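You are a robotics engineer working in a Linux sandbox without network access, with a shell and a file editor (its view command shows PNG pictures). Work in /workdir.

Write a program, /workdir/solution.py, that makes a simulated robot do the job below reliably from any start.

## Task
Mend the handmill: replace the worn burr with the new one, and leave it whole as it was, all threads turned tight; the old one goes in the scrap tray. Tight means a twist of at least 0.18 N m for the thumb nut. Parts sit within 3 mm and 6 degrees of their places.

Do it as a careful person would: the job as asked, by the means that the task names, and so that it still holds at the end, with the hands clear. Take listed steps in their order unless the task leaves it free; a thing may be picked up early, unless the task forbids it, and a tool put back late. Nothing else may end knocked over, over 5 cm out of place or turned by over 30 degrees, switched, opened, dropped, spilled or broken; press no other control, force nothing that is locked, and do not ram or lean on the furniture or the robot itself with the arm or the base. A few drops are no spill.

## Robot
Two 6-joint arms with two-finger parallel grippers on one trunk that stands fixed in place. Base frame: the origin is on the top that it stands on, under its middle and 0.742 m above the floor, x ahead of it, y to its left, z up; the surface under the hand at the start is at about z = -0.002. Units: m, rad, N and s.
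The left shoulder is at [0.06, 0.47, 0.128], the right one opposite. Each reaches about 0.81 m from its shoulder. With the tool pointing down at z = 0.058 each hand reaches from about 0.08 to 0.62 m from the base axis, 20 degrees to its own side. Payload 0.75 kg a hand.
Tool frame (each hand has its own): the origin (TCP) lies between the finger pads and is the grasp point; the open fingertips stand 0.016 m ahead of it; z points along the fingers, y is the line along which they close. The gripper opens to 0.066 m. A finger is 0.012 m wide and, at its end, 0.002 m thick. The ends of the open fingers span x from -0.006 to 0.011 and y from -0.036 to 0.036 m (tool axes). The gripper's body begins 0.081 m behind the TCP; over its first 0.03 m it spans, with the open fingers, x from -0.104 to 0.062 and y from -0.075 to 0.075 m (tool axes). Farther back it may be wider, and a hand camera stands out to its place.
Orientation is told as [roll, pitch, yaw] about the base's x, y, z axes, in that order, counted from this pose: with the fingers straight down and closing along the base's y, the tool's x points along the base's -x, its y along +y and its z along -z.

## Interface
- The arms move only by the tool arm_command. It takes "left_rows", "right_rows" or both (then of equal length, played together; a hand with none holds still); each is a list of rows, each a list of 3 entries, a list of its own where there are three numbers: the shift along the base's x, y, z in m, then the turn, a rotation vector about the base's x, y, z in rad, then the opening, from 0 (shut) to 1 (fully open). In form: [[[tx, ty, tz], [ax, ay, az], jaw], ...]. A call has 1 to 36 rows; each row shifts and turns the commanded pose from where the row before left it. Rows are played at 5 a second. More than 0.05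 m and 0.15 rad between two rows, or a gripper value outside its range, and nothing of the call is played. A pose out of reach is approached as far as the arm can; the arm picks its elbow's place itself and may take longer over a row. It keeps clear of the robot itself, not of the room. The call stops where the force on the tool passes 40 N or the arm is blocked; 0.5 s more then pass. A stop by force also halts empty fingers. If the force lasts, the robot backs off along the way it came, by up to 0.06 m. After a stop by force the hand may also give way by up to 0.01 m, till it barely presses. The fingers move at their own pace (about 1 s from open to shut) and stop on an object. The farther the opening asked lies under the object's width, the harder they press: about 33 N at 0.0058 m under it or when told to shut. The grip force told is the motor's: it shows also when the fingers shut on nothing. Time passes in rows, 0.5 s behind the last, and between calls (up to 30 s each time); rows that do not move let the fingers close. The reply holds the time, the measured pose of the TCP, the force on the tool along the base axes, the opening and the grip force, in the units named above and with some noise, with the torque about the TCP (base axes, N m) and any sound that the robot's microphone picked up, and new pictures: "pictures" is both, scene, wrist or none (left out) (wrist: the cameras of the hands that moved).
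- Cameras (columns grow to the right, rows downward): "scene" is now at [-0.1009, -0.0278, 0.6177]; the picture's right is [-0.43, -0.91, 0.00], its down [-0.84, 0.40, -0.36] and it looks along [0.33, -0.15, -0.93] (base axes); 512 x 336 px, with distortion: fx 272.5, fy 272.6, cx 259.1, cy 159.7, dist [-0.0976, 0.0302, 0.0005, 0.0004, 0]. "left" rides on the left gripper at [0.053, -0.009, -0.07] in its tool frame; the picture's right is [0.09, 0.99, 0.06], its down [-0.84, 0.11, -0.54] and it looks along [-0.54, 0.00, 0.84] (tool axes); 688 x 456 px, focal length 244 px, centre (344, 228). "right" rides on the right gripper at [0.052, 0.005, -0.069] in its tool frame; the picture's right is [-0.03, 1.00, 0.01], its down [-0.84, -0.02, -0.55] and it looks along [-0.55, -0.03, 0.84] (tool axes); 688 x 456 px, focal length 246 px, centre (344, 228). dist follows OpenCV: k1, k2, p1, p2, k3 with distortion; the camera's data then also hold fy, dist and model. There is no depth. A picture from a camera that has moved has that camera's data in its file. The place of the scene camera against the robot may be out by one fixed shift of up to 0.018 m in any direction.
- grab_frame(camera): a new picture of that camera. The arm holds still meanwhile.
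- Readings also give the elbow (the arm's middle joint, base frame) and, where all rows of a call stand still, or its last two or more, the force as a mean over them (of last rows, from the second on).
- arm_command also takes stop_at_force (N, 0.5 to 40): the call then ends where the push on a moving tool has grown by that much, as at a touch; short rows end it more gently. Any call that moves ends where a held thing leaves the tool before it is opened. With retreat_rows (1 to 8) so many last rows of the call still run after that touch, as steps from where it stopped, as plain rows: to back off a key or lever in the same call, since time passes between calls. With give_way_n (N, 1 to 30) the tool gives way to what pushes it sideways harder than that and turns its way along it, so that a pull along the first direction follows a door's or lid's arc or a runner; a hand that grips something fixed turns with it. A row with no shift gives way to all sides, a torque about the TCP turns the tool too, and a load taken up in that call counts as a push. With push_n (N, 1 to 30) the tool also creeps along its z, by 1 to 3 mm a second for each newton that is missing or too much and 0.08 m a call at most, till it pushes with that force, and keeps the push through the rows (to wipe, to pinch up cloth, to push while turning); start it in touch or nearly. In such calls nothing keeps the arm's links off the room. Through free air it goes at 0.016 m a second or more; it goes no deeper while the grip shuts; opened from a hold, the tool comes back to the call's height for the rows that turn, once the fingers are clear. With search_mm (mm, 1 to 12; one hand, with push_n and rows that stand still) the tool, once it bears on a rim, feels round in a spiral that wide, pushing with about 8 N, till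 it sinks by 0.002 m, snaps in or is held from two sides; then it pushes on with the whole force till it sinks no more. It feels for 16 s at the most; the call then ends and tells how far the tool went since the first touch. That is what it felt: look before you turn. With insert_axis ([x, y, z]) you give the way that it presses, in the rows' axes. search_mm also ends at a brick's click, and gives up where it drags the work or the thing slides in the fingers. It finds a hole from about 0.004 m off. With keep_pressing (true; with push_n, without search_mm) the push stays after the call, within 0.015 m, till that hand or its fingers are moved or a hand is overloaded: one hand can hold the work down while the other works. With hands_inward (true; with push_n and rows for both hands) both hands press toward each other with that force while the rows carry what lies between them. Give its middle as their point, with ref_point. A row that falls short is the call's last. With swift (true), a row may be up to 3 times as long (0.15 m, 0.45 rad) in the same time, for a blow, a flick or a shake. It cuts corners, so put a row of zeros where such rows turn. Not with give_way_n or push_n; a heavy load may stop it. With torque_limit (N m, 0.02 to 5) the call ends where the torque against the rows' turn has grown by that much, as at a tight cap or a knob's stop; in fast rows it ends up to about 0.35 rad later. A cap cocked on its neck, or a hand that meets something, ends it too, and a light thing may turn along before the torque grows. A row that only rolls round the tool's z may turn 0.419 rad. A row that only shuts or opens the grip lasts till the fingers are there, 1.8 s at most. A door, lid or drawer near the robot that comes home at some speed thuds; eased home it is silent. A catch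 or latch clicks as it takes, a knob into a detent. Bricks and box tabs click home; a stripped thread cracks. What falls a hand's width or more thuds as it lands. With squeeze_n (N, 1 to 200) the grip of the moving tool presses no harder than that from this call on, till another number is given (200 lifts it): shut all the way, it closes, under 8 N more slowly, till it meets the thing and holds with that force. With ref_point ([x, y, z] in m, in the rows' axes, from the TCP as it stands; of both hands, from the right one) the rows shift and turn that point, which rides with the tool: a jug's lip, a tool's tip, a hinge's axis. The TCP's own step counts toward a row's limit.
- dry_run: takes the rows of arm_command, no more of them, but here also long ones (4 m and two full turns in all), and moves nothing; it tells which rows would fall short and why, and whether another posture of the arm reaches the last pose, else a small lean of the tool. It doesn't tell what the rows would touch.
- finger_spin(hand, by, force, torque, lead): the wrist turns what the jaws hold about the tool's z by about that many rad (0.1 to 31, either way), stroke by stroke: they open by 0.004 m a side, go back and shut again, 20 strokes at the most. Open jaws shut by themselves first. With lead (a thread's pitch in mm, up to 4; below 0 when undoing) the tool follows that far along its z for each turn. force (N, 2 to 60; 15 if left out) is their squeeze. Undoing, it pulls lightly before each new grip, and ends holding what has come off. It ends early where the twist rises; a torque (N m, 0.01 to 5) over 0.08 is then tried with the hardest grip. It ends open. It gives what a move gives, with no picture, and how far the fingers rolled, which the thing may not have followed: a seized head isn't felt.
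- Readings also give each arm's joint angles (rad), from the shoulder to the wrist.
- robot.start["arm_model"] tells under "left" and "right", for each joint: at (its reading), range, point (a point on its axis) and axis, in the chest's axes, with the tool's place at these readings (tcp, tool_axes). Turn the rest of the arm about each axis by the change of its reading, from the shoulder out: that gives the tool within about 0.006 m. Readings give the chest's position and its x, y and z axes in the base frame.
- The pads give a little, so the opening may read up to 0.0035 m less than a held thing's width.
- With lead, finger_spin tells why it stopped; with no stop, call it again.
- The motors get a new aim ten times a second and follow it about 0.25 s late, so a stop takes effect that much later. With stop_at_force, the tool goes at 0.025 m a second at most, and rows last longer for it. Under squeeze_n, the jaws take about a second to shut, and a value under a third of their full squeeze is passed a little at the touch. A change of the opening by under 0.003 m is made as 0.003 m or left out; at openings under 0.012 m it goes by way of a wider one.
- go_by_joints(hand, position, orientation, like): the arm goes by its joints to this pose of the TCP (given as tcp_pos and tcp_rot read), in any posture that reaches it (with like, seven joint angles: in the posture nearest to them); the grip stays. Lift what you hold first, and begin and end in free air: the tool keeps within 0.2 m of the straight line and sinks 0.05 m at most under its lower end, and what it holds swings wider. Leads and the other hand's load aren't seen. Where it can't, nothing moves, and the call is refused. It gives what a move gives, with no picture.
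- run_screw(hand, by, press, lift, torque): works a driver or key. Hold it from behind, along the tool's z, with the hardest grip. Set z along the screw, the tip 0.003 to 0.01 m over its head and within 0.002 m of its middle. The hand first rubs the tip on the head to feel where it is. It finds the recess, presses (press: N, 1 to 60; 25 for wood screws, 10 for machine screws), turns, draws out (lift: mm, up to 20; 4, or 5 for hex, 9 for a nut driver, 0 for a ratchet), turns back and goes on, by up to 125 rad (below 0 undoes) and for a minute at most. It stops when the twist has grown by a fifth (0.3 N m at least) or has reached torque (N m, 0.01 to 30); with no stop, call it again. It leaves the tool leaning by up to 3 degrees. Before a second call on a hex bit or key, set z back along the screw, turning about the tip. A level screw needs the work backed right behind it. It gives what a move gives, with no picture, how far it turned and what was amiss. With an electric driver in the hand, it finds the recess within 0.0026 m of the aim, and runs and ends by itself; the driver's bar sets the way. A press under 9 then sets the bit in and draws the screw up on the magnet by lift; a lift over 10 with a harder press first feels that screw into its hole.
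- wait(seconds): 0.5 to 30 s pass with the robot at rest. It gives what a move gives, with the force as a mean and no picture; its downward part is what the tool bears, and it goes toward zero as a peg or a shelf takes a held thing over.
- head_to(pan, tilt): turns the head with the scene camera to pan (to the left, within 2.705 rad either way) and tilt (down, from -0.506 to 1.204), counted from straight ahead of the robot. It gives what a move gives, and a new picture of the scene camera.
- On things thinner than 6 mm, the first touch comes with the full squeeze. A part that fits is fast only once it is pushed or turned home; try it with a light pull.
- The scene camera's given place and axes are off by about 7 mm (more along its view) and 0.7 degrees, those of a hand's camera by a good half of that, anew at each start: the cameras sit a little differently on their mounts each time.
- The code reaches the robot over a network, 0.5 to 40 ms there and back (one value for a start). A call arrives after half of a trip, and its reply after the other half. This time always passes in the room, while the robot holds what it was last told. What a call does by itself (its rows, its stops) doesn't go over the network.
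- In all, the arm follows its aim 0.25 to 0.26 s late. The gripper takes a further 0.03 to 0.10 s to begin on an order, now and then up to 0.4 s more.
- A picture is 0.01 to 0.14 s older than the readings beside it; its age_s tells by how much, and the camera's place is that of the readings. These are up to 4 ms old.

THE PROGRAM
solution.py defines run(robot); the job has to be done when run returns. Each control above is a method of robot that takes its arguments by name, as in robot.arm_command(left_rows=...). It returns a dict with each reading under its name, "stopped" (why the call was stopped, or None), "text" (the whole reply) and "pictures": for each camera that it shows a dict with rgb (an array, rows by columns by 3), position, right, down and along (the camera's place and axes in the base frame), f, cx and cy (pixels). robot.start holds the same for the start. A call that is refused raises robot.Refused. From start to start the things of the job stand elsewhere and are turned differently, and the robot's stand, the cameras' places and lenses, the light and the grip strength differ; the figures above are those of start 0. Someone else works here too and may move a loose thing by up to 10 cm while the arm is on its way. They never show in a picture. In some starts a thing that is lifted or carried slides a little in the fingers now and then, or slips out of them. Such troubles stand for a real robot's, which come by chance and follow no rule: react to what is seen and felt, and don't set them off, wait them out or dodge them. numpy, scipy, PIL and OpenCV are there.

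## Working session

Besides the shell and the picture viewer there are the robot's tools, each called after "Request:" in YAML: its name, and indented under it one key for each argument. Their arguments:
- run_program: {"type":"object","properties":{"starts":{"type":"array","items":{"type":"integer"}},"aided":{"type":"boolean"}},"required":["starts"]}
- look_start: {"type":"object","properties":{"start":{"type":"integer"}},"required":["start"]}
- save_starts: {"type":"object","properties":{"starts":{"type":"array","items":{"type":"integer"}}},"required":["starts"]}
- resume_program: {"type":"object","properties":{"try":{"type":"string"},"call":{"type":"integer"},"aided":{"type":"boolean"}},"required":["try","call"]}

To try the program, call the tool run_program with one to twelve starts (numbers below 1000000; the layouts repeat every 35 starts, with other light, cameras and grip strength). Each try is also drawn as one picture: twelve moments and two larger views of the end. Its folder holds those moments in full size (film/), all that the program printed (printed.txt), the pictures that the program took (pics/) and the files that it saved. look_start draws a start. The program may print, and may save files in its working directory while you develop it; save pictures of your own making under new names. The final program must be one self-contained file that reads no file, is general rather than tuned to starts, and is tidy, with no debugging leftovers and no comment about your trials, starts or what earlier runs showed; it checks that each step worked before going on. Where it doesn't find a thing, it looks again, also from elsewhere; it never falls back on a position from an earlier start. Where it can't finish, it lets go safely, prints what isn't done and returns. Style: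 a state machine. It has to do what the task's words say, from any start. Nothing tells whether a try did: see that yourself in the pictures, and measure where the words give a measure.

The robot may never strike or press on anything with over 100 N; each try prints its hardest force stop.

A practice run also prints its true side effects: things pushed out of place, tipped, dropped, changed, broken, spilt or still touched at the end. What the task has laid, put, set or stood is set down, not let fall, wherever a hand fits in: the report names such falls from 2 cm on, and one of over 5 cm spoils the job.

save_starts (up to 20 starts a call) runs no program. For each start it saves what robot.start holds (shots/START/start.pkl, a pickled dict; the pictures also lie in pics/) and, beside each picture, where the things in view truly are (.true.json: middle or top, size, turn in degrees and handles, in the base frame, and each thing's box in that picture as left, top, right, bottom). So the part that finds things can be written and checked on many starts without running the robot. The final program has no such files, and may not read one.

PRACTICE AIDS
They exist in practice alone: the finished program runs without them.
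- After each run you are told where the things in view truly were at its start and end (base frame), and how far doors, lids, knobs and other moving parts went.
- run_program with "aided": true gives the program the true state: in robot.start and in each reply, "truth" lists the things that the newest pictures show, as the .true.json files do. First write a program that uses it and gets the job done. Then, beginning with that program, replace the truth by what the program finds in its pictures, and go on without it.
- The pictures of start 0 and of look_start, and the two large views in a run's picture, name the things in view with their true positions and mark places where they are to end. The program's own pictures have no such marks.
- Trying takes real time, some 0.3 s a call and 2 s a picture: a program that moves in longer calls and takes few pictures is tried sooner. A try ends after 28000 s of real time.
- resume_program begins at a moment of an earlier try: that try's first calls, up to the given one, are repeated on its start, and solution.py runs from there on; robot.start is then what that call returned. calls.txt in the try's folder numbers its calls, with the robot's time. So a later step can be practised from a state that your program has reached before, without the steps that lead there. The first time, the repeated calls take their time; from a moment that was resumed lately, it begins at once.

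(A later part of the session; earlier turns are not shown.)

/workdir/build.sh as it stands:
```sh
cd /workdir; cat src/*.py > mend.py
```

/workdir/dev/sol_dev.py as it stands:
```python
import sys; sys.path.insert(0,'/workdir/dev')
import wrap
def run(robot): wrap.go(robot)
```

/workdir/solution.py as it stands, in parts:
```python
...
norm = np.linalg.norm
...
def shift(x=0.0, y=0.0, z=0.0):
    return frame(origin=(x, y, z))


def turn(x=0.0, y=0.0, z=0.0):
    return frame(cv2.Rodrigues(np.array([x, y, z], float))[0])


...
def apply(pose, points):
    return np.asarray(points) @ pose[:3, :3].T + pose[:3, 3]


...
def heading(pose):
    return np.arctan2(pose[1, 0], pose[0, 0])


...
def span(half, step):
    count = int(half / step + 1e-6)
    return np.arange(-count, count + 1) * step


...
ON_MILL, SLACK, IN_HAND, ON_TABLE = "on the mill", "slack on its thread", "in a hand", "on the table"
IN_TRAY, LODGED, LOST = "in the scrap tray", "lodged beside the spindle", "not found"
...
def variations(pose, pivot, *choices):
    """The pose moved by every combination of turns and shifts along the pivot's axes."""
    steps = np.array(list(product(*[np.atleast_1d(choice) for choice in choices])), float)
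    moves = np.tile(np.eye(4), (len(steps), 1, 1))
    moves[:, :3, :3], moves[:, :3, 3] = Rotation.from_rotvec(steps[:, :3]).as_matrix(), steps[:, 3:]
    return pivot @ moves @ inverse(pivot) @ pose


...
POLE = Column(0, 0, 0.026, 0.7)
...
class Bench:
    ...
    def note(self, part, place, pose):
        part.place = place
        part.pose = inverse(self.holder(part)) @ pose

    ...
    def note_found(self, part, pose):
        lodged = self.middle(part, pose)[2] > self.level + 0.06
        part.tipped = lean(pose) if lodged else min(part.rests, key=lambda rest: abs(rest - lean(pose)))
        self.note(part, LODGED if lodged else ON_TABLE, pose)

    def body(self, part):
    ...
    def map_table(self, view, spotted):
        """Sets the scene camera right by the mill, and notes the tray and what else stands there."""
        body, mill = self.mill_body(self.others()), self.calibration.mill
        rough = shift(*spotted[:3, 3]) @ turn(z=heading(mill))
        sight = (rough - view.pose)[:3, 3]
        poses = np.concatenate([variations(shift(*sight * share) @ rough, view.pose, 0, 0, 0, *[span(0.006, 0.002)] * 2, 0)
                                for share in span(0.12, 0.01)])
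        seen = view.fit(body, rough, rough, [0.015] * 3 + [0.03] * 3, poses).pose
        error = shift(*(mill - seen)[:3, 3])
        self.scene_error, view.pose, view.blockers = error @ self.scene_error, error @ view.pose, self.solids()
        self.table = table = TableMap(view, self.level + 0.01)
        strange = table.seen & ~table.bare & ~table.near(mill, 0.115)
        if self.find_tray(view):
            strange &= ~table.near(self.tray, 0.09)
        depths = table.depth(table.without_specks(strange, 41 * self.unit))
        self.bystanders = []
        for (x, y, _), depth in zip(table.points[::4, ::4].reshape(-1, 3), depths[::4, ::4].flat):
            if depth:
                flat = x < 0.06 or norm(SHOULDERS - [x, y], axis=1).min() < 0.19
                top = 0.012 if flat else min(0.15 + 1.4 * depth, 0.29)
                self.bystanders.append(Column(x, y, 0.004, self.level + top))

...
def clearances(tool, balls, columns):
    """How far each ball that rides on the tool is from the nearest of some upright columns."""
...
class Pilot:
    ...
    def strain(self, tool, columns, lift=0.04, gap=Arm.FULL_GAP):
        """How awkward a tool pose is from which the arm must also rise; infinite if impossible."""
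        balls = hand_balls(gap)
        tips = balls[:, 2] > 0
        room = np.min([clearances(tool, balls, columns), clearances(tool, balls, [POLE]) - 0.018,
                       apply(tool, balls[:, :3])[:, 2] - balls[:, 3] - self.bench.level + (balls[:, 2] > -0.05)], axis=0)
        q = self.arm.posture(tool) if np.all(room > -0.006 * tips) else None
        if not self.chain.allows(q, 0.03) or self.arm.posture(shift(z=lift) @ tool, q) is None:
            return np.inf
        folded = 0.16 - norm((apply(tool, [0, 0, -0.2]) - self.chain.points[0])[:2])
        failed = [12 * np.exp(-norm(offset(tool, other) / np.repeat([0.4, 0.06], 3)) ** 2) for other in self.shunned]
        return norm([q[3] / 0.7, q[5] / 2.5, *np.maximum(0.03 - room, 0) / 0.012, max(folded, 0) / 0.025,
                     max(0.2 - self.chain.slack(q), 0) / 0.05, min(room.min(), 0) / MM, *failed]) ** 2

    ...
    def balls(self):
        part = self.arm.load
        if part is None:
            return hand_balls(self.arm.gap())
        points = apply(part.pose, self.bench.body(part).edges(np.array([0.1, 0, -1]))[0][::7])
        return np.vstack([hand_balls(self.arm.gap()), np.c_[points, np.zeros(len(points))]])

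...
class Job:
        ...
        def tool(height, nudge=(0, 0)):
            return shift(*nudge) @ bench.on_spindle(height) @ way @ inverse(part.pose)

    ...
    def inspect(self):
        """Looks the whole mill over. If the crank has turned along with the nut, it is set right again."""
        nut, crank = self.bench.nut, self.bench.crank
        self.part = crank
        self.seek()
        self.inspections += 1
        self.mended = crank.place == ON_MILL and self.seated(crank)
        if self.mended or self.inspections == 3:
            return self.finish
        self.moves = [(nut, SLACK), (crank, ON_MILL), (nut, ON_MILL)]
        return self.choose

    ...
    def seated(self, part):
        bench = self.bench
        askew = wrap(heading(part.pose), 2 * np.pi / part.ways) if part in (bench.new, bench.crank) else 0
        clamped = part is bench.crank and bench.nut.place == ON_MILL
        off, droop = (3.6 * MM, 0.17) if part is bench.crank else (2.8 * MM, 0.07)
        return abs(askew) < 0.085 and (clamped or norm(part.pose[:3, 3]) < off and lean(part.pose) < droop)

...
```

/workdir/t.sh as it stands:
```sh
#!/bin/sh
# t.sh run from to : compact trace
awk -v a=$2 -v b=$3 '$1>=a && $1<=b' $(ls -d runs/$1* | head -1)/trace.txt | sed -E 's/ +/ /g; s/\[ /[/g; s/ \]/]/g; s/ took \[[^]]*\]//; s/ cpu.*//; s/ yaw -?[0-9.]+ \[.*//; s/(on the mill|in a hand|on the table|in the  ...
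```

View /workdir/runs/041_start707/film.png

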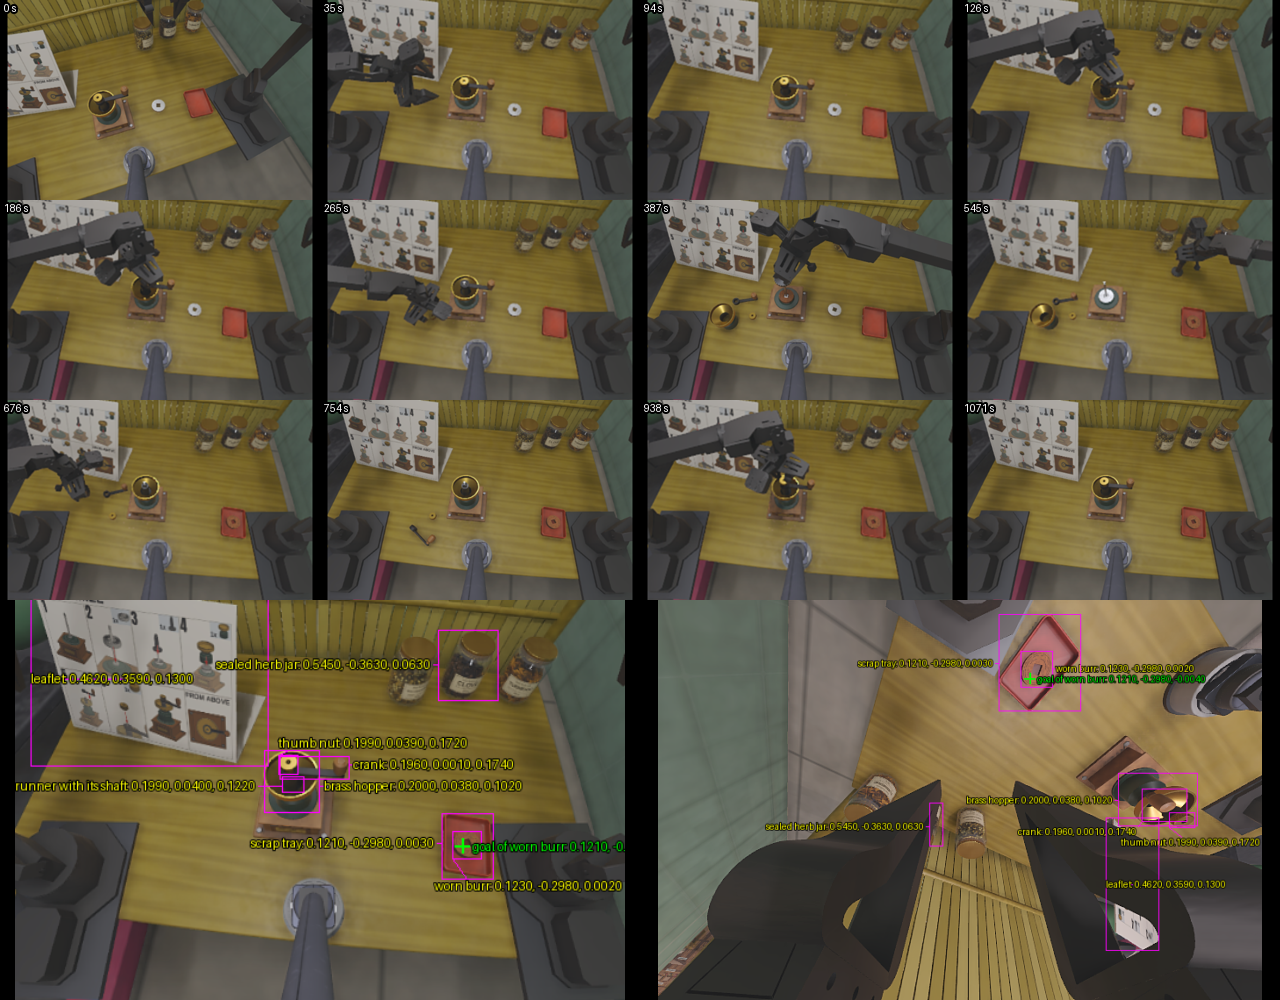

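```bash
cd /workdir && cp mend.py /tmp/mend_041.py; awk 'length>120{print FILENAME": "FNR": "$0}' src/*.py; grep -c . runs/041_start709/calls.txt; sed -n 1,5p runs/041_start709/calls.txt | cut -c1-200
```

```text
src/e_bench.py: 131:         poses = np.concatenate([variations(shift(*sight * share) @ rough, view.pose, 0, 0, 0, *[span(0.006, 0.002)] * 2, 0)
src/e_bench.py: 265:             each = ranked(view.refine(body, pose, pose, pose, [0.06] * 3 + [0.002] * 3, (3, 2, 2, 1.5)) for view in views)
src/e_bench.py: 344:                        apply(tool, balls[:, :3])[:, 2] - balls[:, 3] - self.bench.level + (balls[:, 2] > -0.05)], axis=0)
src/e_bench.py: 421:             strain = (askew / 0.0025) ** 2 + (sunk / 0.003) ** 2 + (part.place == LODGED) * (norm(tool[:2, 2]) / 0.07) ** 2
588
1 1.5 s head_to
2 8.3 s arm_command
3 12.3 s arm_command
4 16.4 s arm_command
5 16.4 s grab_frame
```

```bash
cd /workdir && python3 - <<'E'
import sys; sys.path.insert(0,'/workdir'); from ed import *
sub('e',"""        sight = (rough - view.pose)[:3, 3]
        poses = np.concatenate([variations(shift(*sight * share) @ rough, view.pose, 0, 0, 0, *[span(0.006, 0.002)] * 2, 0)
""","""        sight, aside = (rough - view.pose)[:3, 3], span(0.006, 0.002)
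        poses = np.concatenate([variations(shift(*sight * share) @ rough, view.pose, 0, 0, 0, aside, aside, 0)
""")
sub('e',"""(3, 2, 2, 1.5)) for view in views)
""","""(3, 2, 2, 1.5))
                          for view in views)
""")
sub('e',"""        room = np.min([clearances(tool, balls, columns), clearances(tool, balls, [POLE]) - 0.018,
                       apply(tool, balls[:, :3])[:, 2] - balls[:, 3] - self.bench.level + (balls[:, 2] > -0.05)], axis=0)
""","""        heights = apply(tool, balls[:, :3])[:, 2] - balls[:, 3] - self.bench.level
        room = np.min([clearances(tool, balls, columns), clearances(tool, balls, [POLE]) - 0.018,
                       np.where(balls[:, 2] > -0.05, np.inf, heights)], axis=0)
""")
sub('e',"""            strain = (askew / 0.0025) ** 2 + (sunk / 0.003) ** 2 + (part.place == LODGED) * (norm(tool[:2, 2]) / 0.07) ** 2
""","""            strain = norm([askew / 0.0025, sunk / 0.003, (part.place == LODGED) * norm(tool[:2, 2]) / 0.07]) ** 2
""")
sub('e',"""        self.note(part, LODGED if lodged else ON_TABLE, pose)
""","""        if part is self.hopper and not part.tipped:
            pose = pose @ turn(z=heading(self.pose(part)) - heading(pose))
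        self.note(part, LODGED if lodged else ON_TABLE, pose)
""")
sub('f',"""        clamped = part is bench.crank and bench.nut.place == ON_MILL
""","""        clamped = part is bench.crank and bench.nut.place == ON_MILL
""")
sub('f',"self.mended = crank.place == ON_MILL and self.seated(crank)\n        if self.mended or self.inspections == 3:","self.mended = crank.place == ON_MILL and self.seated(crank)\n        if self.mended and abs(heading(crank.pose)) < 0.05 or self.inspections == 3:")
E
sh build.sh; cp dev/sol_dev.py solution.py; rm -rf /tmp/src_042; cp -r src /tmp/src_042
```

```text
(no output)
```

Request:
run_program:
  starts: [114,115,116,117,118,119,120,121,122,123,124,125]
  aided: true

```text
start 114: the program ran to its end; ended at 931 s after 506 calls; force stops 0; side effects: none; picture: runs/042_start114/film.png
truly, at the start (base frame, m): new burr middle [0.041, -0.261, 0.003], turned 120.0 degrees; runner with its shaft middle [0.187, 0.062, 0.125], turned -87.0 degrees; brass hopper middle [0.187, 0.062, 0.106], turned -87.0 degrees; crank middle [0.189, 0.022, 0.176], turned -87.0 degrees; thumb nut middle [0.187, 0.062, 0.176], turned -128.0 degrees; scrap tray top [0.205, -0.163, 0.0], turned 175.0 degrees; scrap tray middle [0.205, -0.163, 0.007], turned 175.0 degrees; sealed herb jar middle [0.545, -0.15, 0.069], turned -97.0 degrees; sealed herb jar middle [0.547, -0.289, 0.069], turned -78.0 degrees; leaflet middle [0.482, 0.288, 0.121], turned -91.0 degrees; sealed herb jar middle [0.548, -0.447, 0.069], turned -18.0 degrees
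truly, at the end (base frame, m): runner with its shaft middle [0.187, 0.063, 0.125], turned -86.0 degrees; brass hopper middle [0.187, 0.061, 0.106], turned -88.0 degrees; crank middle [0.189, 0.024, 0.177], turned -87.0 degrees; thumb nut middle [0.187, 0.062, 0.175], turned 177.0 degrees; worn burr middle [0.205, -0.165, 0.007], turned 120.0 degrees; scrap tray top [0.205, -0.163, 0.0], turned 175.0 degrees; leaflet middle [0.482, 0.288, 0.121], turned -91.0 degrees; scrap tray middle [0.205, -0.163, 0.007], turned 175.0 degrees; sealed herb jar middle [0.548, -0.447, 0.069], turned -18.0 degrees; sealed herb jar middle [0.547, -0.289, 0.069], turned -78.0 degrees
The thumb nut took a twist of 0.32 N m.
The handmill is mended.

start 115: the program ran to its end; ended at 954 s after 512 calls; force stops 0; side effects: none; picture: runs/042_start115/film.png
truly, at the start (base frame, m): new burr middle [0.129, -0.173, -0.002], turned 94.0 degrees; runner with its shaft middle [0.195, 0.096, 0.126], turned -85.0 degrees; brass hopper middle [0.195, 0.096, 0.106], turned -85.0 degrees; crank middle [0.198, 0.056, 0.18], turned -85.0 degrees; thumb nut middle [0.195, 0.096, 0.178], turned -85.0 degrees; scrap tray top [0.328, -0.102, -0.005], turned -121.0 degrees; leaflet middle [0.401, 0.392, 0.116], turned -81.0 degrees; sealed herb jar middle [0.575, -0.388, 0.061], turned -71.0 degrees; sealed herb jar middle [0.563, -0.246, 0.061], turned -49.0 degrees
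truly, at the end (base frame, m): runner with its shaft middle [0.195, 0.096, 0.126], turned -84.0 degrees; brass hopper middle [0.195, 0.095, 0.106], turned -86.0 degrees; crank middle [0.199, 0.055, 0.18], turned -86.0 degrees; thumb nut middle [0.195, 0.096, 0.178], turned -17.0 degrees; worn burr middle [0.329, -0.1, 0.002], turned 0.0 degrees; scrap tray top [0.328, -0.102, -0.005], turned -121.0 degrees; leaflet middle [0.401, 0.392, 0.116], turned -81.0 degrees
The thumb nut took a twist of 0.33 N m.
The handmill is mended.

start 116: the program ran to its end; ended at 1053 s after 581 calls; force stops 0; side effects: none; picture: runs/042_start116/film.png
truly, at the start (base frame, m): new burr middle [0.216, -0.125, 0.001], turned -10.0 degrees; runner with its shaft middle [0.192, 0.041, 0.123], turned -89.0 degrees; brass hopper middle [0.192, 0.041, 0.104], turned -89.0 degrees; crank middle [0.192, 0.002, 0.174], turned -89.0 degrees; thumb nut middle [0.192, 0.041, 0.172], turned -89.0 degrees; scrap tray top [0.173, -0.305, -0.002], turned -97.0 degrees; leaflet middle [0.434, 0.389, 0.119], turned -72.0 degrees; scrap tray middle [0.173, -0.305, 0.005], turned -97.0 degrees; sealed herb jar middle [0.556, -0.178, 0.067], turned -66.0 degrees; sealed herb jar middle [0.576, -0.325, 0.067], turned -84.0 degrees; sealed herb jar middle [0.547, -0.433, 0.067], turned -73.0 degrees
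truly, at the end (base frame, m): runner with its shaft middle [0.192, 0.041, 0.123], turned -178.0 degrees; brass hopper middle [0.191, 0.04, 0.104], turned -90.0 degrees; crank middle [0.192, 0.003, 0.174], turned -90.0 degrees; thumb nut middle [0.192, 0.041, 0.172], turned 157.0 degrees; worn burr middle [0.176, -0.305, 0.005], turned -13.0 degrees; scrap tray top [0.173, -0.305, -0.002], turned -97.0 degrees; leaflet middle [0.434, 0.389, 0.119], turned -72.0 degrees; scrap tray middle [0.173, -0.305, 0.005], turned -97.0 degrees; sealed herb jar middle [0.547, -0.433, 0.067], turned -73.0 degrees
Trouble: the runner has slid in the fingers.
Trouble: the thumb nut has not caught its thread.
The thumb nut took a twist of 0.32 N m.
The handmill is mended.

start 117: the program ran to its end; ended at 947 s after 519 calls; force stops 0; side effects: none; picture: runs/042_start117/film.png
truly, at the start (base frame, m): new burr middle [0.159, -0.285, 0.0], turned 138.0 degrees; runner with its shaft middle [0.192, 0.057, 0.125], turned -87.0 degrees; brass hopper middle [0.192, 0.057, 0.105], turned -87.0 degrees; crank middle [0.195, 0.017, 0.178], turned -87.0 degrees; thumb nut middle [0.192, 0.057, 0.176], turned -87.0 degrees; scrap tray top [0.284, -0.159, -0.003], turned 101.0 degrees; leaflet middle [0.408, 0.344, 0.12], turned -95.0 degrees; scrap tray middle [0.284, -0.159, 0.004], turned 101.0 degrees; sealed herb jar middle [0.582, -0.154, 0.068], turned -119.0 degrees; sealed herb jar middle [0.576, -0.288, 0.068], turned -80.0 degrees; sealed herb jar middle [0.556, -0.407, 0.068], turned -105.0 degrees
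truly, at the end (base frame, m): runner with its shaft middle [0.193, 0.057, 0.125], turned -87.0 degrees; brass hopper middle [0.193, 0.056, 0.105], turned -88.0 degrees; crank middle [0.194, 0.017, 0.178], turned -88.0 degrees; thumb nut middle [0.192, 0.057, 0.176], turned -71.0 degrees; worn burr middle [0.282, -0.16, 0.004], turned 45.0 degrees; scrap tray top [0.284, -0.159, -0.003], turned 101.0 degrees; leaflet middle [0.408, 0.344, 0.12], turned -95.0 degrees; scrap tray middle [0.284, -0.159, 0.004], turned 101.0 degrees; sealed herb jar middle [0.556, -0.407, 0.068], turned -105.0 degrees
The thumb nut took a twist of 0.32 N m.
The handmill is mended.

start 118: the program ran to its end; ended at 1303 s after 600 calls; force stops 0; side effects: none; picture: runs/042_start118/film.png
truly, at the start (base frame, m): new burr middle [0.277, -0.061, 0.004], turned -146.0 degrees; runner with its shaft middle [0.145, 0.061, 0.125], turned -86.0 degrees; brass hopper middle [0.145, 0.061, 0.106], turned -86.0 degrees; crank middle [0.148, 0.021, 0.174], turned -86.0 degrees; thumb nut middle [0.145, 0.061, 0.175], turned 1.0 degrees; scrap tray top [0.061, -0.238, 0.002], turned 90.0 degrees; leaflet middle [0.383, 0.359, 0.13], turned -76.0 degrees; sealed herb jar middle [0.492, -0.275, 0.07], turned -94.0 degrees; sealed herb jar middle [0.539, -0.121, 0.07], turned -84.0 degrees; scrap tray middle [0.061, -0.238, 0.008], turned 90.0 degrees
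truly, at the end (base frame, m): runner with its shaft middle [0.145, 0.061, 0.125], turned 5.0 degrees; brass hopper middle [0.145, 0.06, 0.106], turned -87.0 degrees; crank middle [0.148, 0.023, 0.176], turned -86.0 degrees; thumb nut middle [0.145, 0.061, 0.174], turned -117.0 degrees; worn burr middle [0.062, -0.241, 0.008], turned 15.0 degrees; scrap tray top [0.061, -0.238, 0.002], turned 90.0 degrees; leaflet middle [0.383, 0.359, 0.13], turned -76.0 degrees; sealed herb jar middle [0.492, -0.275, 0.07], turned -94.0 degrees; scrap tray middle [0.061, -0.238, 0.008], turned 90.0 degrees; sealed herb jar middle [0.532, -0.415, 0.07], turned -84.0 degrees
Trouble: the runner slipped out of the fingers.
The thumb nut took a twist of 0.32 N m.
The handmill is mended.

start 119: the program ran to its end; ended at 1106 s after 620 calls; force stops 0; side effects: none; picture: runs/042_start119/film.png
truly, at the start (base frame, m): new burr middle [0.084, -0.1, 0.001], turned 2.0 degrees; runner with its shaft middle [0.196, 0.029, 0.124], turned -90.0 degrees; brass hopper middle [0.196, 0.029, 0.105], turned -90.0 degrees; crank middle [0.196, -0.011, 0.176], turned -90.0 degrees; thumb nut middle [0.196, 0.029, 0.175], turned 11.0 degrees; scrap tray top [0.297, -0.369, -0.001], turned 142.0 degrees; leaflet middle [0.449, 0.345, 0.131], turned -76.0 degrees; sealed herb jar middle [0.529, -0.237, 0.065], turned -150.0 degrees; scrap tray middle [0.297, -0.369, 0.005], turned 142.0 degrees; sealed herb jar middle [0.578, -0.339, 0.065], turned -85.0 degrees; sealed herb jar middle [0.552, -0.454, 0.065], turned -57.0 degrees
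truly, at the end (base frame, m): runner with its shaft middle [0.196, 0.029, 0.124], turned -88.0 degrees; brass hopper middle [0.196, 0.029, 0.105], turned -91.0 degrees; crank middle [0.197, -0.01, 0.176], turned -89.0 degrees; thumb nut middle [0.196, 0.029, 0.175], turned -100.0 degrees; worn burr middle [0.295, -0.371, 0.005], turned 121.0 degrees; scrap tray top [0.297, -0.369, -0.001], turned 142.0 degrees; leaflet middle [0.449, 0.345, 0.131], turned -76.0 degrees; scrap tray middle [0.297, -0.369, 0.005], turned 142.0 degrees; sealed herb jar middle [0.529, -0.237, 0.065], turned -150.0 degrees; sealed herb jar middle [0.552, -0.454, 0.065], turned -57.0 degrees; sealed herb jar middle [0.578, -0.339, 0.065], turned -85.0 degrees
Trouble: the runner slipped out of the fingers.
Trouble: the fingers missed the worn burr.
Trouble: the crank did not stay where it was put.
The thumb nut took a twist of 0.33 N m.
The handmill is mended.

start 120: the program ran to its end; ended at 954 s after 524 calls; force stops 0; side effects: none; picture: runs/042_start120/film.png
truly, at the start (base frame, m): new burr middle [0.32, -0.256, 0.004], turned -125.0 degrees; runner with its shaft middle [0.163, 0.074, 0.134], turned -84.0 degrees; brass hopper middle [0.163, 0.074, 0.113], turned -84.0 degrees; crank middle [0.167, 0.033, 0.189], turned -84.0 degrees; thumb nut middle [0.163, 0.074, 0.186], turned -84.0 degrees; scrap tray top [0.168, -0.076, 0.001], turned -99.0 degrees; scrap tray middle [0.168, -0.076, 0.008], turned -99.0 degrees; sealed herb jar middle [0.526, -0.131, 0.07], turned -148.0 degrees; leaflet middle [0.397, 0.386, 0.138], turned -95.0 degrees; sealed herb jar middle [0.556, -0.26, 0.07], turned -48.0 degrees
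truly, at the end (base frame, m): runner with its shaft middle [0.163, 0.074, 0.134], turned -85.0 degrees; brass hopper middle [0.164, 0.073, 0.113], turned -84.0 degrees; crank middle [0.166, 0.033, 0.188], turned -87.0 degrees; thumb nut middle [0.163, 0.074, 0.186], turned -14.0 degrees; worn burr middle [0.16, -0.075, 0.008], turned -14.0 degrees; scrap tray top [0.168, -0.076, 0.001], turned -99.0 degrees; leaflet middle [0.397, 0.386, 0.138], turned -95.0 degrees
The thumb nut took a twist of 0.33 N m.
The handmill is mended.

start 121: the program ran to its end; ended at 966 s after 538 calls; force stops 0; side effects: none; picture: runs/042_start121/film.png
truly, at the start (base frame, m): new burr middle [0.211, -0.085, 0.001], turned 64.0 degrees; runner with its shaft middle [0.186, 0.083, 0.122], turned -86.0 degrees; brass hopper middle [0.186, 0.083, 0.103], turned -86.0 degrees; crank middle [0.189, 0.044, 0.171], turned -86.0 degrees; thumb nut middle [0.186, 0.083, 0.172], turned -83.0 degrees; scrap tray top [0.086, -0.266, -0.001], turned -89.0 degrees; leaflet middle [0.428, 0.303, 0.118], turned -65.0 degrees; scrap tray middle [0.086, -0.266, 0.005], turned -89.0 degrees; sealed herb jar middle [0.547, -0.252, 0.067], turned -97.0 degrees; sealed herb jar middle [0.572, -0.126, 0.067], turned -82.0 degrees
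truly, at the end (base frame, m): runner with its shaft middle [0.186, 0.083, 0.122], turned -85.0 degrees; brass hopper middle [0.185, 0.083, 0.103], turned -86.0 degrees; crank middle [0.189, 0.044, 0.173], turned -87.0 degrees; thumb nut middle [0.186, 0.083, 0.171], turned 138.0 degrees; worn burr middle [0.088, -0.263, 0.005], turned 16.0 degrees; scrap tray top [0.086, -0.266, -0.001], turned -89.0 degrees; leaflet middle [0.428, 0.303, 0.118], turned -65.0 degrees; scrap tray middle [0.086, -0.266, 0.005], turned -89.0 degrees; sealed herb jar middle [0.547, -0.252, 0.067], turned -97.0 degrees
The thumb nut took a twist of 0.32 N m.
The handmill is mended.

start 122: the program ran to its end; ended at 1069 s after 600 calls; force stops 0; side effects: none; picture: runs/042_start122/film.png
truly, at the start (base frame, m): new burr middle [0.168, -0.195, 0.005], turned 35.0 degrees; runner with its shaft middle [0.152, 0.074, 0.127], turned -92.0 degrees; brass hopper middle [0.152, 0.074, 0.108], turned -92.0 degrees; crank middle [0.151, 0.034, 0.177], turned -92.0 degrees; thumb nut middle [0.152, 0.074, 0.177], turned 144.0 degrees; scrap tray top [0.041, -0.258, 0.002], turned -92.0 degrees; sealed herb jar middle [0.471, -0.184, 0.07], turned -122.0 degrees; leaflet middle [0.458, 0.268, 0.134], turned -91.0 degrees; sealed herb jar middle [0.472, -0.305, 0.07], turned -102.0 degrees; scrap tray middle [0.041, -0.258, 0.009], turned -92.0 degrees
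truly, at the end (base frame, m): runner with its shaft middle [0.152, 0.074, 0.127], turned -94.0 degrees; brass hopper middle [0.152, 0.073, 0.108], turned -93.0 degrees; crank middle [0.15, 0.035, 0.179], turned -93.0 degrees; thumb nut middle [0.152, 0.074, 0.177], turned 5.0 degrees; worn burr middle [0.043, -0.254, 0.009], turned 165.0 degrees; scrap tray top [0.041, -0.258, 0.002], turned -92.0 degrees; leaflet middle [0.458, 0.268, 0.134], turned -91.0 degrees; sealed herb jar middle [0.472, -0.305, 0.07], turned -102.0 degrees; scrap tray middle [0.041, -0.258, 0.009], turned -92.0 degrees; sealed herb jar middle [0.524, -0.464, 0.07], turned -97.0 degrees; sealed herb jar middle [0.471, -0.184, 0.07], turned -122.0 degrees
The thumb nut took a twist of 0.33 N m.
The thumb nut took a twist of 0.32 N m.
The handmill is mended.

start 123: the program ran to its end; ended at 907 s after 505 calls; force stops 0; side effects: none; picture: runs/042_start123/film.png
truly, at the start (base frame, m): new burr middle [0.269, 0.004, 0.0], turned -101.0 degrees; runner with its shaft middle [0.168, 0.054, 0.126], turned -92.0 degrees; brass hopper middle [0.168, 0.054, 0.107], turned -92.0 degrees; crank middle [0.167, 0.012, 0.176], turned -92.0 degrees; thumb nut middle [0.168, 0.054, 0.18], turned -81.0 degrees; scrap tray top [0.124, -0.269, -0.003], turned 164.0 degrees; sealed herb jar middle [0.501, -0.185, 0.065], turned -120.0 degrees; leaflet middle [0.457, 0.309, 0.131], turned -95.0 degrees; scrap tray middle [0.124, -0.269, 0.004], turned 164.0 degrees
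truly, at the end (base frame, m): runner with its shaft middle [0.169, 0.054, 0.126], turned -91.0 degrees; brass hopper middle [0.167, 0.053, 0.107], turned -92.0 degrees; crank middle [0.168, 0.014, 0.179], turned -92.0 degrees; thumb nut middle [0.168, 0.054, 0.177], turned -114.0 degrees; worn burr middle [0.125, -0.271, 0.004], turned 135.0 degrees; scrap tray top [0.124, -0.269, -0.003], turned 164.0 degrees; leaflet middle [0.457, 0.309, 0.131], turned -95.0 degrees; scrap tray middle [0.124, -0.269, 0.004], turned 164.0 degrees; sealed herb jar middle [0.526, -0.368, 0.065], turned -61.0 degrees; sealed herb jar middle [0.542, -0.488, 0.065], turned -31.0 degrees
The thumb nut took a twist of 0.32 N m.
The handmill is mended.

start 124: the program ran to its end; ended at 1632 s after 788 calls; force stops 0; side effects: none; picture: runs/042_start124/film.png
truly, at the start (base frame, m): new burr middle [0.291, -0.189, 0.005], turned -63.0 degrees; runner with its shaft middle [0.126, 0.081, 0.126], turned -93.0 degrees; brass hopper middle [0.126, 0.081, 0.107], turned -93.0 degrees; crank middle [0.125, 0.042, 0.177], turned -93.0 degrees; thumb nut middle [0.126, 0.081, 0.175], turned -93.0 degrees; scrap tray top [0.014, -0.246, 0.003], turned -116.0 degrees; leaflet middle [0.343, 0.393, 0.128], turned -80.0 degrees; sealed herb jar middle [0.444, -0.153, 0.071], turned -45.0 degrees; sealed herb jar middle [0.475, -0.273, 0.071], turned -102.0 degrees; scrap tray middle [0.014, -0.246, 0.01], turned -116.0 degrees
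truly, at the end (base frame, m): runner with its shaft middle [0.126, 0.08, 0.126], turned -91.0 degrees; brass hopper middle [0.127, 0.079, 0.107], turned -95.0 degrees; crank middle [0.125, 0.042, 0.177], turned -92.0 degrees; thumb nut middle [0.126, 0.081, 0.175], turned 18.0 degrees; worn burr middle [0.016, -0.245, 0.009], turned 136.0 degrees; scrap tray top [0.014, -0.246, 0.003], turned -116.0 degrees; leaflet middle [0.343, 0.393, 0.128], turned -80.0 degrees; sealed herb jar middle [0.473, -0.451, 0.071], turned -30.0 degrees; sealed herb jar middle [0.475, -0.273, 0.071], turned -102.0 degrees; sealed herb jar middle [0.444, -0.153, 0.071], turned -45.0 degrees; scrap tray middle [0.014, -0.246, 0.01], turned -116.0 degrees
Trouble: the runner slipped out of the fingers.
Trouble: the runner has slid in the fingers.
Trouble: the runner has slid in the fingers.
Trouble: the runner slipped out of the fingers.
Trouble: the thumb nut is not where it was.
The thumb nut took a twist of 0.32 N m.
The handmill is mended.

start 125: the program ran to its end; ended at 670 s after 303 calls; force stops 0; side effects: none; picture: runs/042_start125/film.png
truly, at the start (base frame, m): new burr middle [0.002, -0.337, 0.006], turned 106.0 degrees; runner with its shaft middle [0.136, 0.077, 0.134], turned -84.0 degrees; brass hopper middle [0.136, 0.077, 0.114], turned -84.0 degrees; crank middle [0.14, 0.036, 0.189], turned -84.0 degrees; thumb nut middle [0.136, 0.077, 0.187], turned -84.0 degrees; scrap tray top [0.243, -0.244, 0.003], turned -74.0 degrees; leaflet middle [0.365, 0.438, 0.131], turned -84.0 degrees; scrap tray middle [0.243, -0.244, 0.01], turned -74.0 degrees; sealed herb jar middle [0.506, -0.127, 0.071], turned -46.0 degrees; sealed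 herb jar middle [0.55, -0.254, 0.071], turned -79.0 degrees; sealed herb jar middle [0.565, -0.405, 0.071], turned -79.0 degrees
truly, at the end (base frame, m): new burr middle [0.002, -0.337, 0.006], turned 106.0 degrees; runner with its shaft middle [0.16, -0.083, 0.043], turned -79.0 degrees; brass hopper middle [0.153, 0.238, 0.043], turned -61.0 degrees; crank middle [0.035, 0.172, 0.022], turned -120.0 degrees; thumb nut middle [0.193, 0.327, 0.007], turned -149.0 degrees; worn burr middle [0.242, -0.244, 0.01], turned 0.0 degrees; scrap tray top [0.243, -0.244, 0.003], turned -74.0 degrees; leaflet middle [0.365, 0.438, 0.131], turned -84.0 degrees; scrap tray middle [0.243, -0.244, 0.01], turned -74.0 degrees; sealed herb jar middle [0.565, -0.405, 0.071], turned -79.0 degrees; sealed herb jar middle [0.55, -0.254, 0.071], turned -79.0 degrees
Trouble: the right arm was held up: out of reach.
Trouble: the right arm was held up: out of reach.
Trouble: the right arm was held up: out of reach.
Trouble: the right arm was held up: out of reach.
Trouble: the right arm was held up: out of reach.
Trouble: the right arm was held up: out of reach.
Trouble: the right arm was held up: out of reach.
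Trouble: the right arm was held up: out of reach.
Trouble: the right arm was held up: out of reach.
Not done: putting the new burr on the mill; it is on the table.
Not done: putting the runner on the mill; it is on the table.
Not done: putting the hopper on the mill; it is on the table.
Not done: putting the crank on the mill; it is on the table.
Not done: putting the thumb nut on the mill; it is on the table.
```

```bash
cd /workdir; ./t.sh 042_start125 250 303 | cut -c1-420 | head -60; grep -n -A14 "APPROACH new burr" runs/031_start20/trace.txt | cut -c1-220
```

```text
254 ! ["right hand out of reach, approached as far as the arm can: row 4 (row 4: the arm would meet the robot's body; short by 0.005 m and 0.0 rad)"]
254 RECOVER new burr clock 514.3
256 push [-15.6 14.8 20.2 -0.4 -2.8 -2.1] F [-0.8 -3.5 -1.9] h 0.2
256 APPROACH new burr clock 517.0
260 ! ["right hand out of reach, approached as far as the arm can: row 4 (row 4: the arm would meet the robot's body; short by 0.005 m and 0.0 rad)"]
260 RECOVER new burr clock 534.4
262 push [-3.6 -13.4 -10.1 3.4 -0.6 -2.6] F [2.9 -1.3 -0.3] h 0.2
262 APPROACH new burr clock 537.0
266 ! ["right hand out of reach, approached as far as the arm can: row 5 (row 5: the arm would meet the robot's body; short by 0.003 m and 0.0 rad)"]
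266 RECOVER new burr clock 555.0
268 push [-12.7 6.3 20. -1.4 -2.8 -1.8] F [-0.3 -3.4 -1.3] h 0.2
268 APPROACH new burr clock 557.7
274 ! ["right hand out of reach, approached as far as the arm can: row 5 (row 5: the arm would meet the robot's body; short by 0.004 m and 0.0 rad)"]
274 RECOVER new burr clock 577.7
276 push [-7.9 -10.4 -7.3 2.4 -1.6 -2.5] F [3. -2.1 -0.5] h 0.2
276 APPROACH new burr clock 580.4
280 ! ["right hand out of reach, approached as far as the arm can: row 4 (row 4: the arm would meet the robot's body; short by 0.005 m and 0.0 rad)"]
280 RECOVER new burr clock 598.1
282 push [-14.7 16.3 8.9 -0.7 -3.7 -2.1] F [-0.4 -3. -0.4] h 0.2
282 APPROACH new burr clock 600.8
286 ! ["right hand out of reach, approached as far as the arm can: row 4 (row 4: the arm would meet the robot's body; short by 0.004 m and 0.0 rad)"]
286 RECOVER new burr clock 618.1
288 push [-7.6 -10.5 -5.9 3.1 -0.7 -2.4] F [3.2 -1.3 -1.4] h 0.2
288 APPROACH new burr clock 620.8
292 ! ["right hand out of reach, approached as far as the arm can: row 5 (row 5: the arm would meet the robot's body; short by 0.003 m and 0.0 rad)"]
292 RECOVER new burr clock 638.8
294 push [-11.8 5.9 18. -1.3 -2.8 -2.1] F [0.2 -3.9 -0.6] h 0.2
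294 APPROACH new burr clock 641.5
300 ! ["right hand out of reach, approached as far as the arm can: row 5 (row 5: the arm would meet the robot's body; short by 0.004 m and 0.0 rad)"]
300 GIVE_UP new burr clock 661.5
302 push [-3.6 -14.9 -20.2 4. -3. -3.5] F [3.5 -2. -0.8] h 0.2
302 FINISH new burr clock 664.2
303 END
196:243 APPROACH new burr clock 476.4 cpu 74 wall 525
197-247    ! ["right hand out of reach, approached as far as the arm can: row 5 (row 5: the arm would meet the robot's body; short by 0.005 m and 0.0 rad)"]
198-247 RECOVER new burr clock 491.8 cpu 75 wall 533
199-249    push [15.7  6.5  2.8  1.6 -4.  -5.3] F [-0.7 -1.1 -3. ] h 1.7
200:249 APPROACH new burr clock 494.5 cpu 75 wall 534
201-253    ! ["right hand out of reach, approached as far as the arm can: row 5 (row 5: the arm would meet the robot's body; short by 0.004 m and 0.0 rad)"]
202-253 RECOVER new burr clock 499.5 cpu 75 wall 537
203-255    push [-4.  -8.9 -4.  -1.2 -1.6 -3.3] F [ 0.7 -1.7 -2.2] h 1.7
204:255 APPROACH new burr clock 502.1 cpu 75 wall 538
205-260    new burr on the table q0.78 d [-13.7   5.7   5.6   0.4  -0.4  -3.5] [   4.1 -339.5   -3.6] r[-0.8  0.3 15.7] ERR [ 0.6 -2.8 -2.1] yaw -0 tilt 1/0
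206-260    teeth True 0.5
207-260 TAKE new burr clock 507.1 cpu 75 wall 542
208-261    settle 1 [-2.4  2.4  3.4 -0.1 -0.7  0.1]
209-263    new burr on the table q0.71 d [ 0.7 -0.8  2.   0.4 -0.4  1. ] [   4.4 -339.9   -2.6] r[-0.8  0.3 15.8] ERR [ 0.9 -3.2 -1.1] yaw -0 tilt 1/0
210-264    settle 1 [-4.4 -0.   0.3 -0.2 -0.7  1.1]
211-265    shut 0.0548 31.6
212-265 LIFT new burr clock 512.9 cpu 76 wall 546
213-266    push [ 6.  -0.6  6.8 -0.6 -2.1 -1.2] F [ 0.5 -0.3 -5.7] h 36.9
214-267    settle 1 [-1.8 -2.6  6.  -0.7 -2.5 -2. ]
215-268    new burr in a hand q0.64 d [-0.3  3.   1.4 -0.1 -0.2  0. ] [10.8 -0.1 17.6] r[-145.4   17.9   65.7] ERR [ 1.  -2.1 -0.1] yaw 0 tilt 1/0
216-268 MOUNT new burr clock 515.9 cpu 76 wall 550
217-274    settle 4 [ 4.3 -1.3  0.6  0.1  0.1  1.1]
218-275    mill r q0.68 raw [-2.6 -7.5 -0.8  0.2  0.5 -2.1] took [ 1.2 -6.9 -0.8  0.4  0.4 -1.2] unit 1.032 yaw -84.3 [137.   77.5  -2. ]
```

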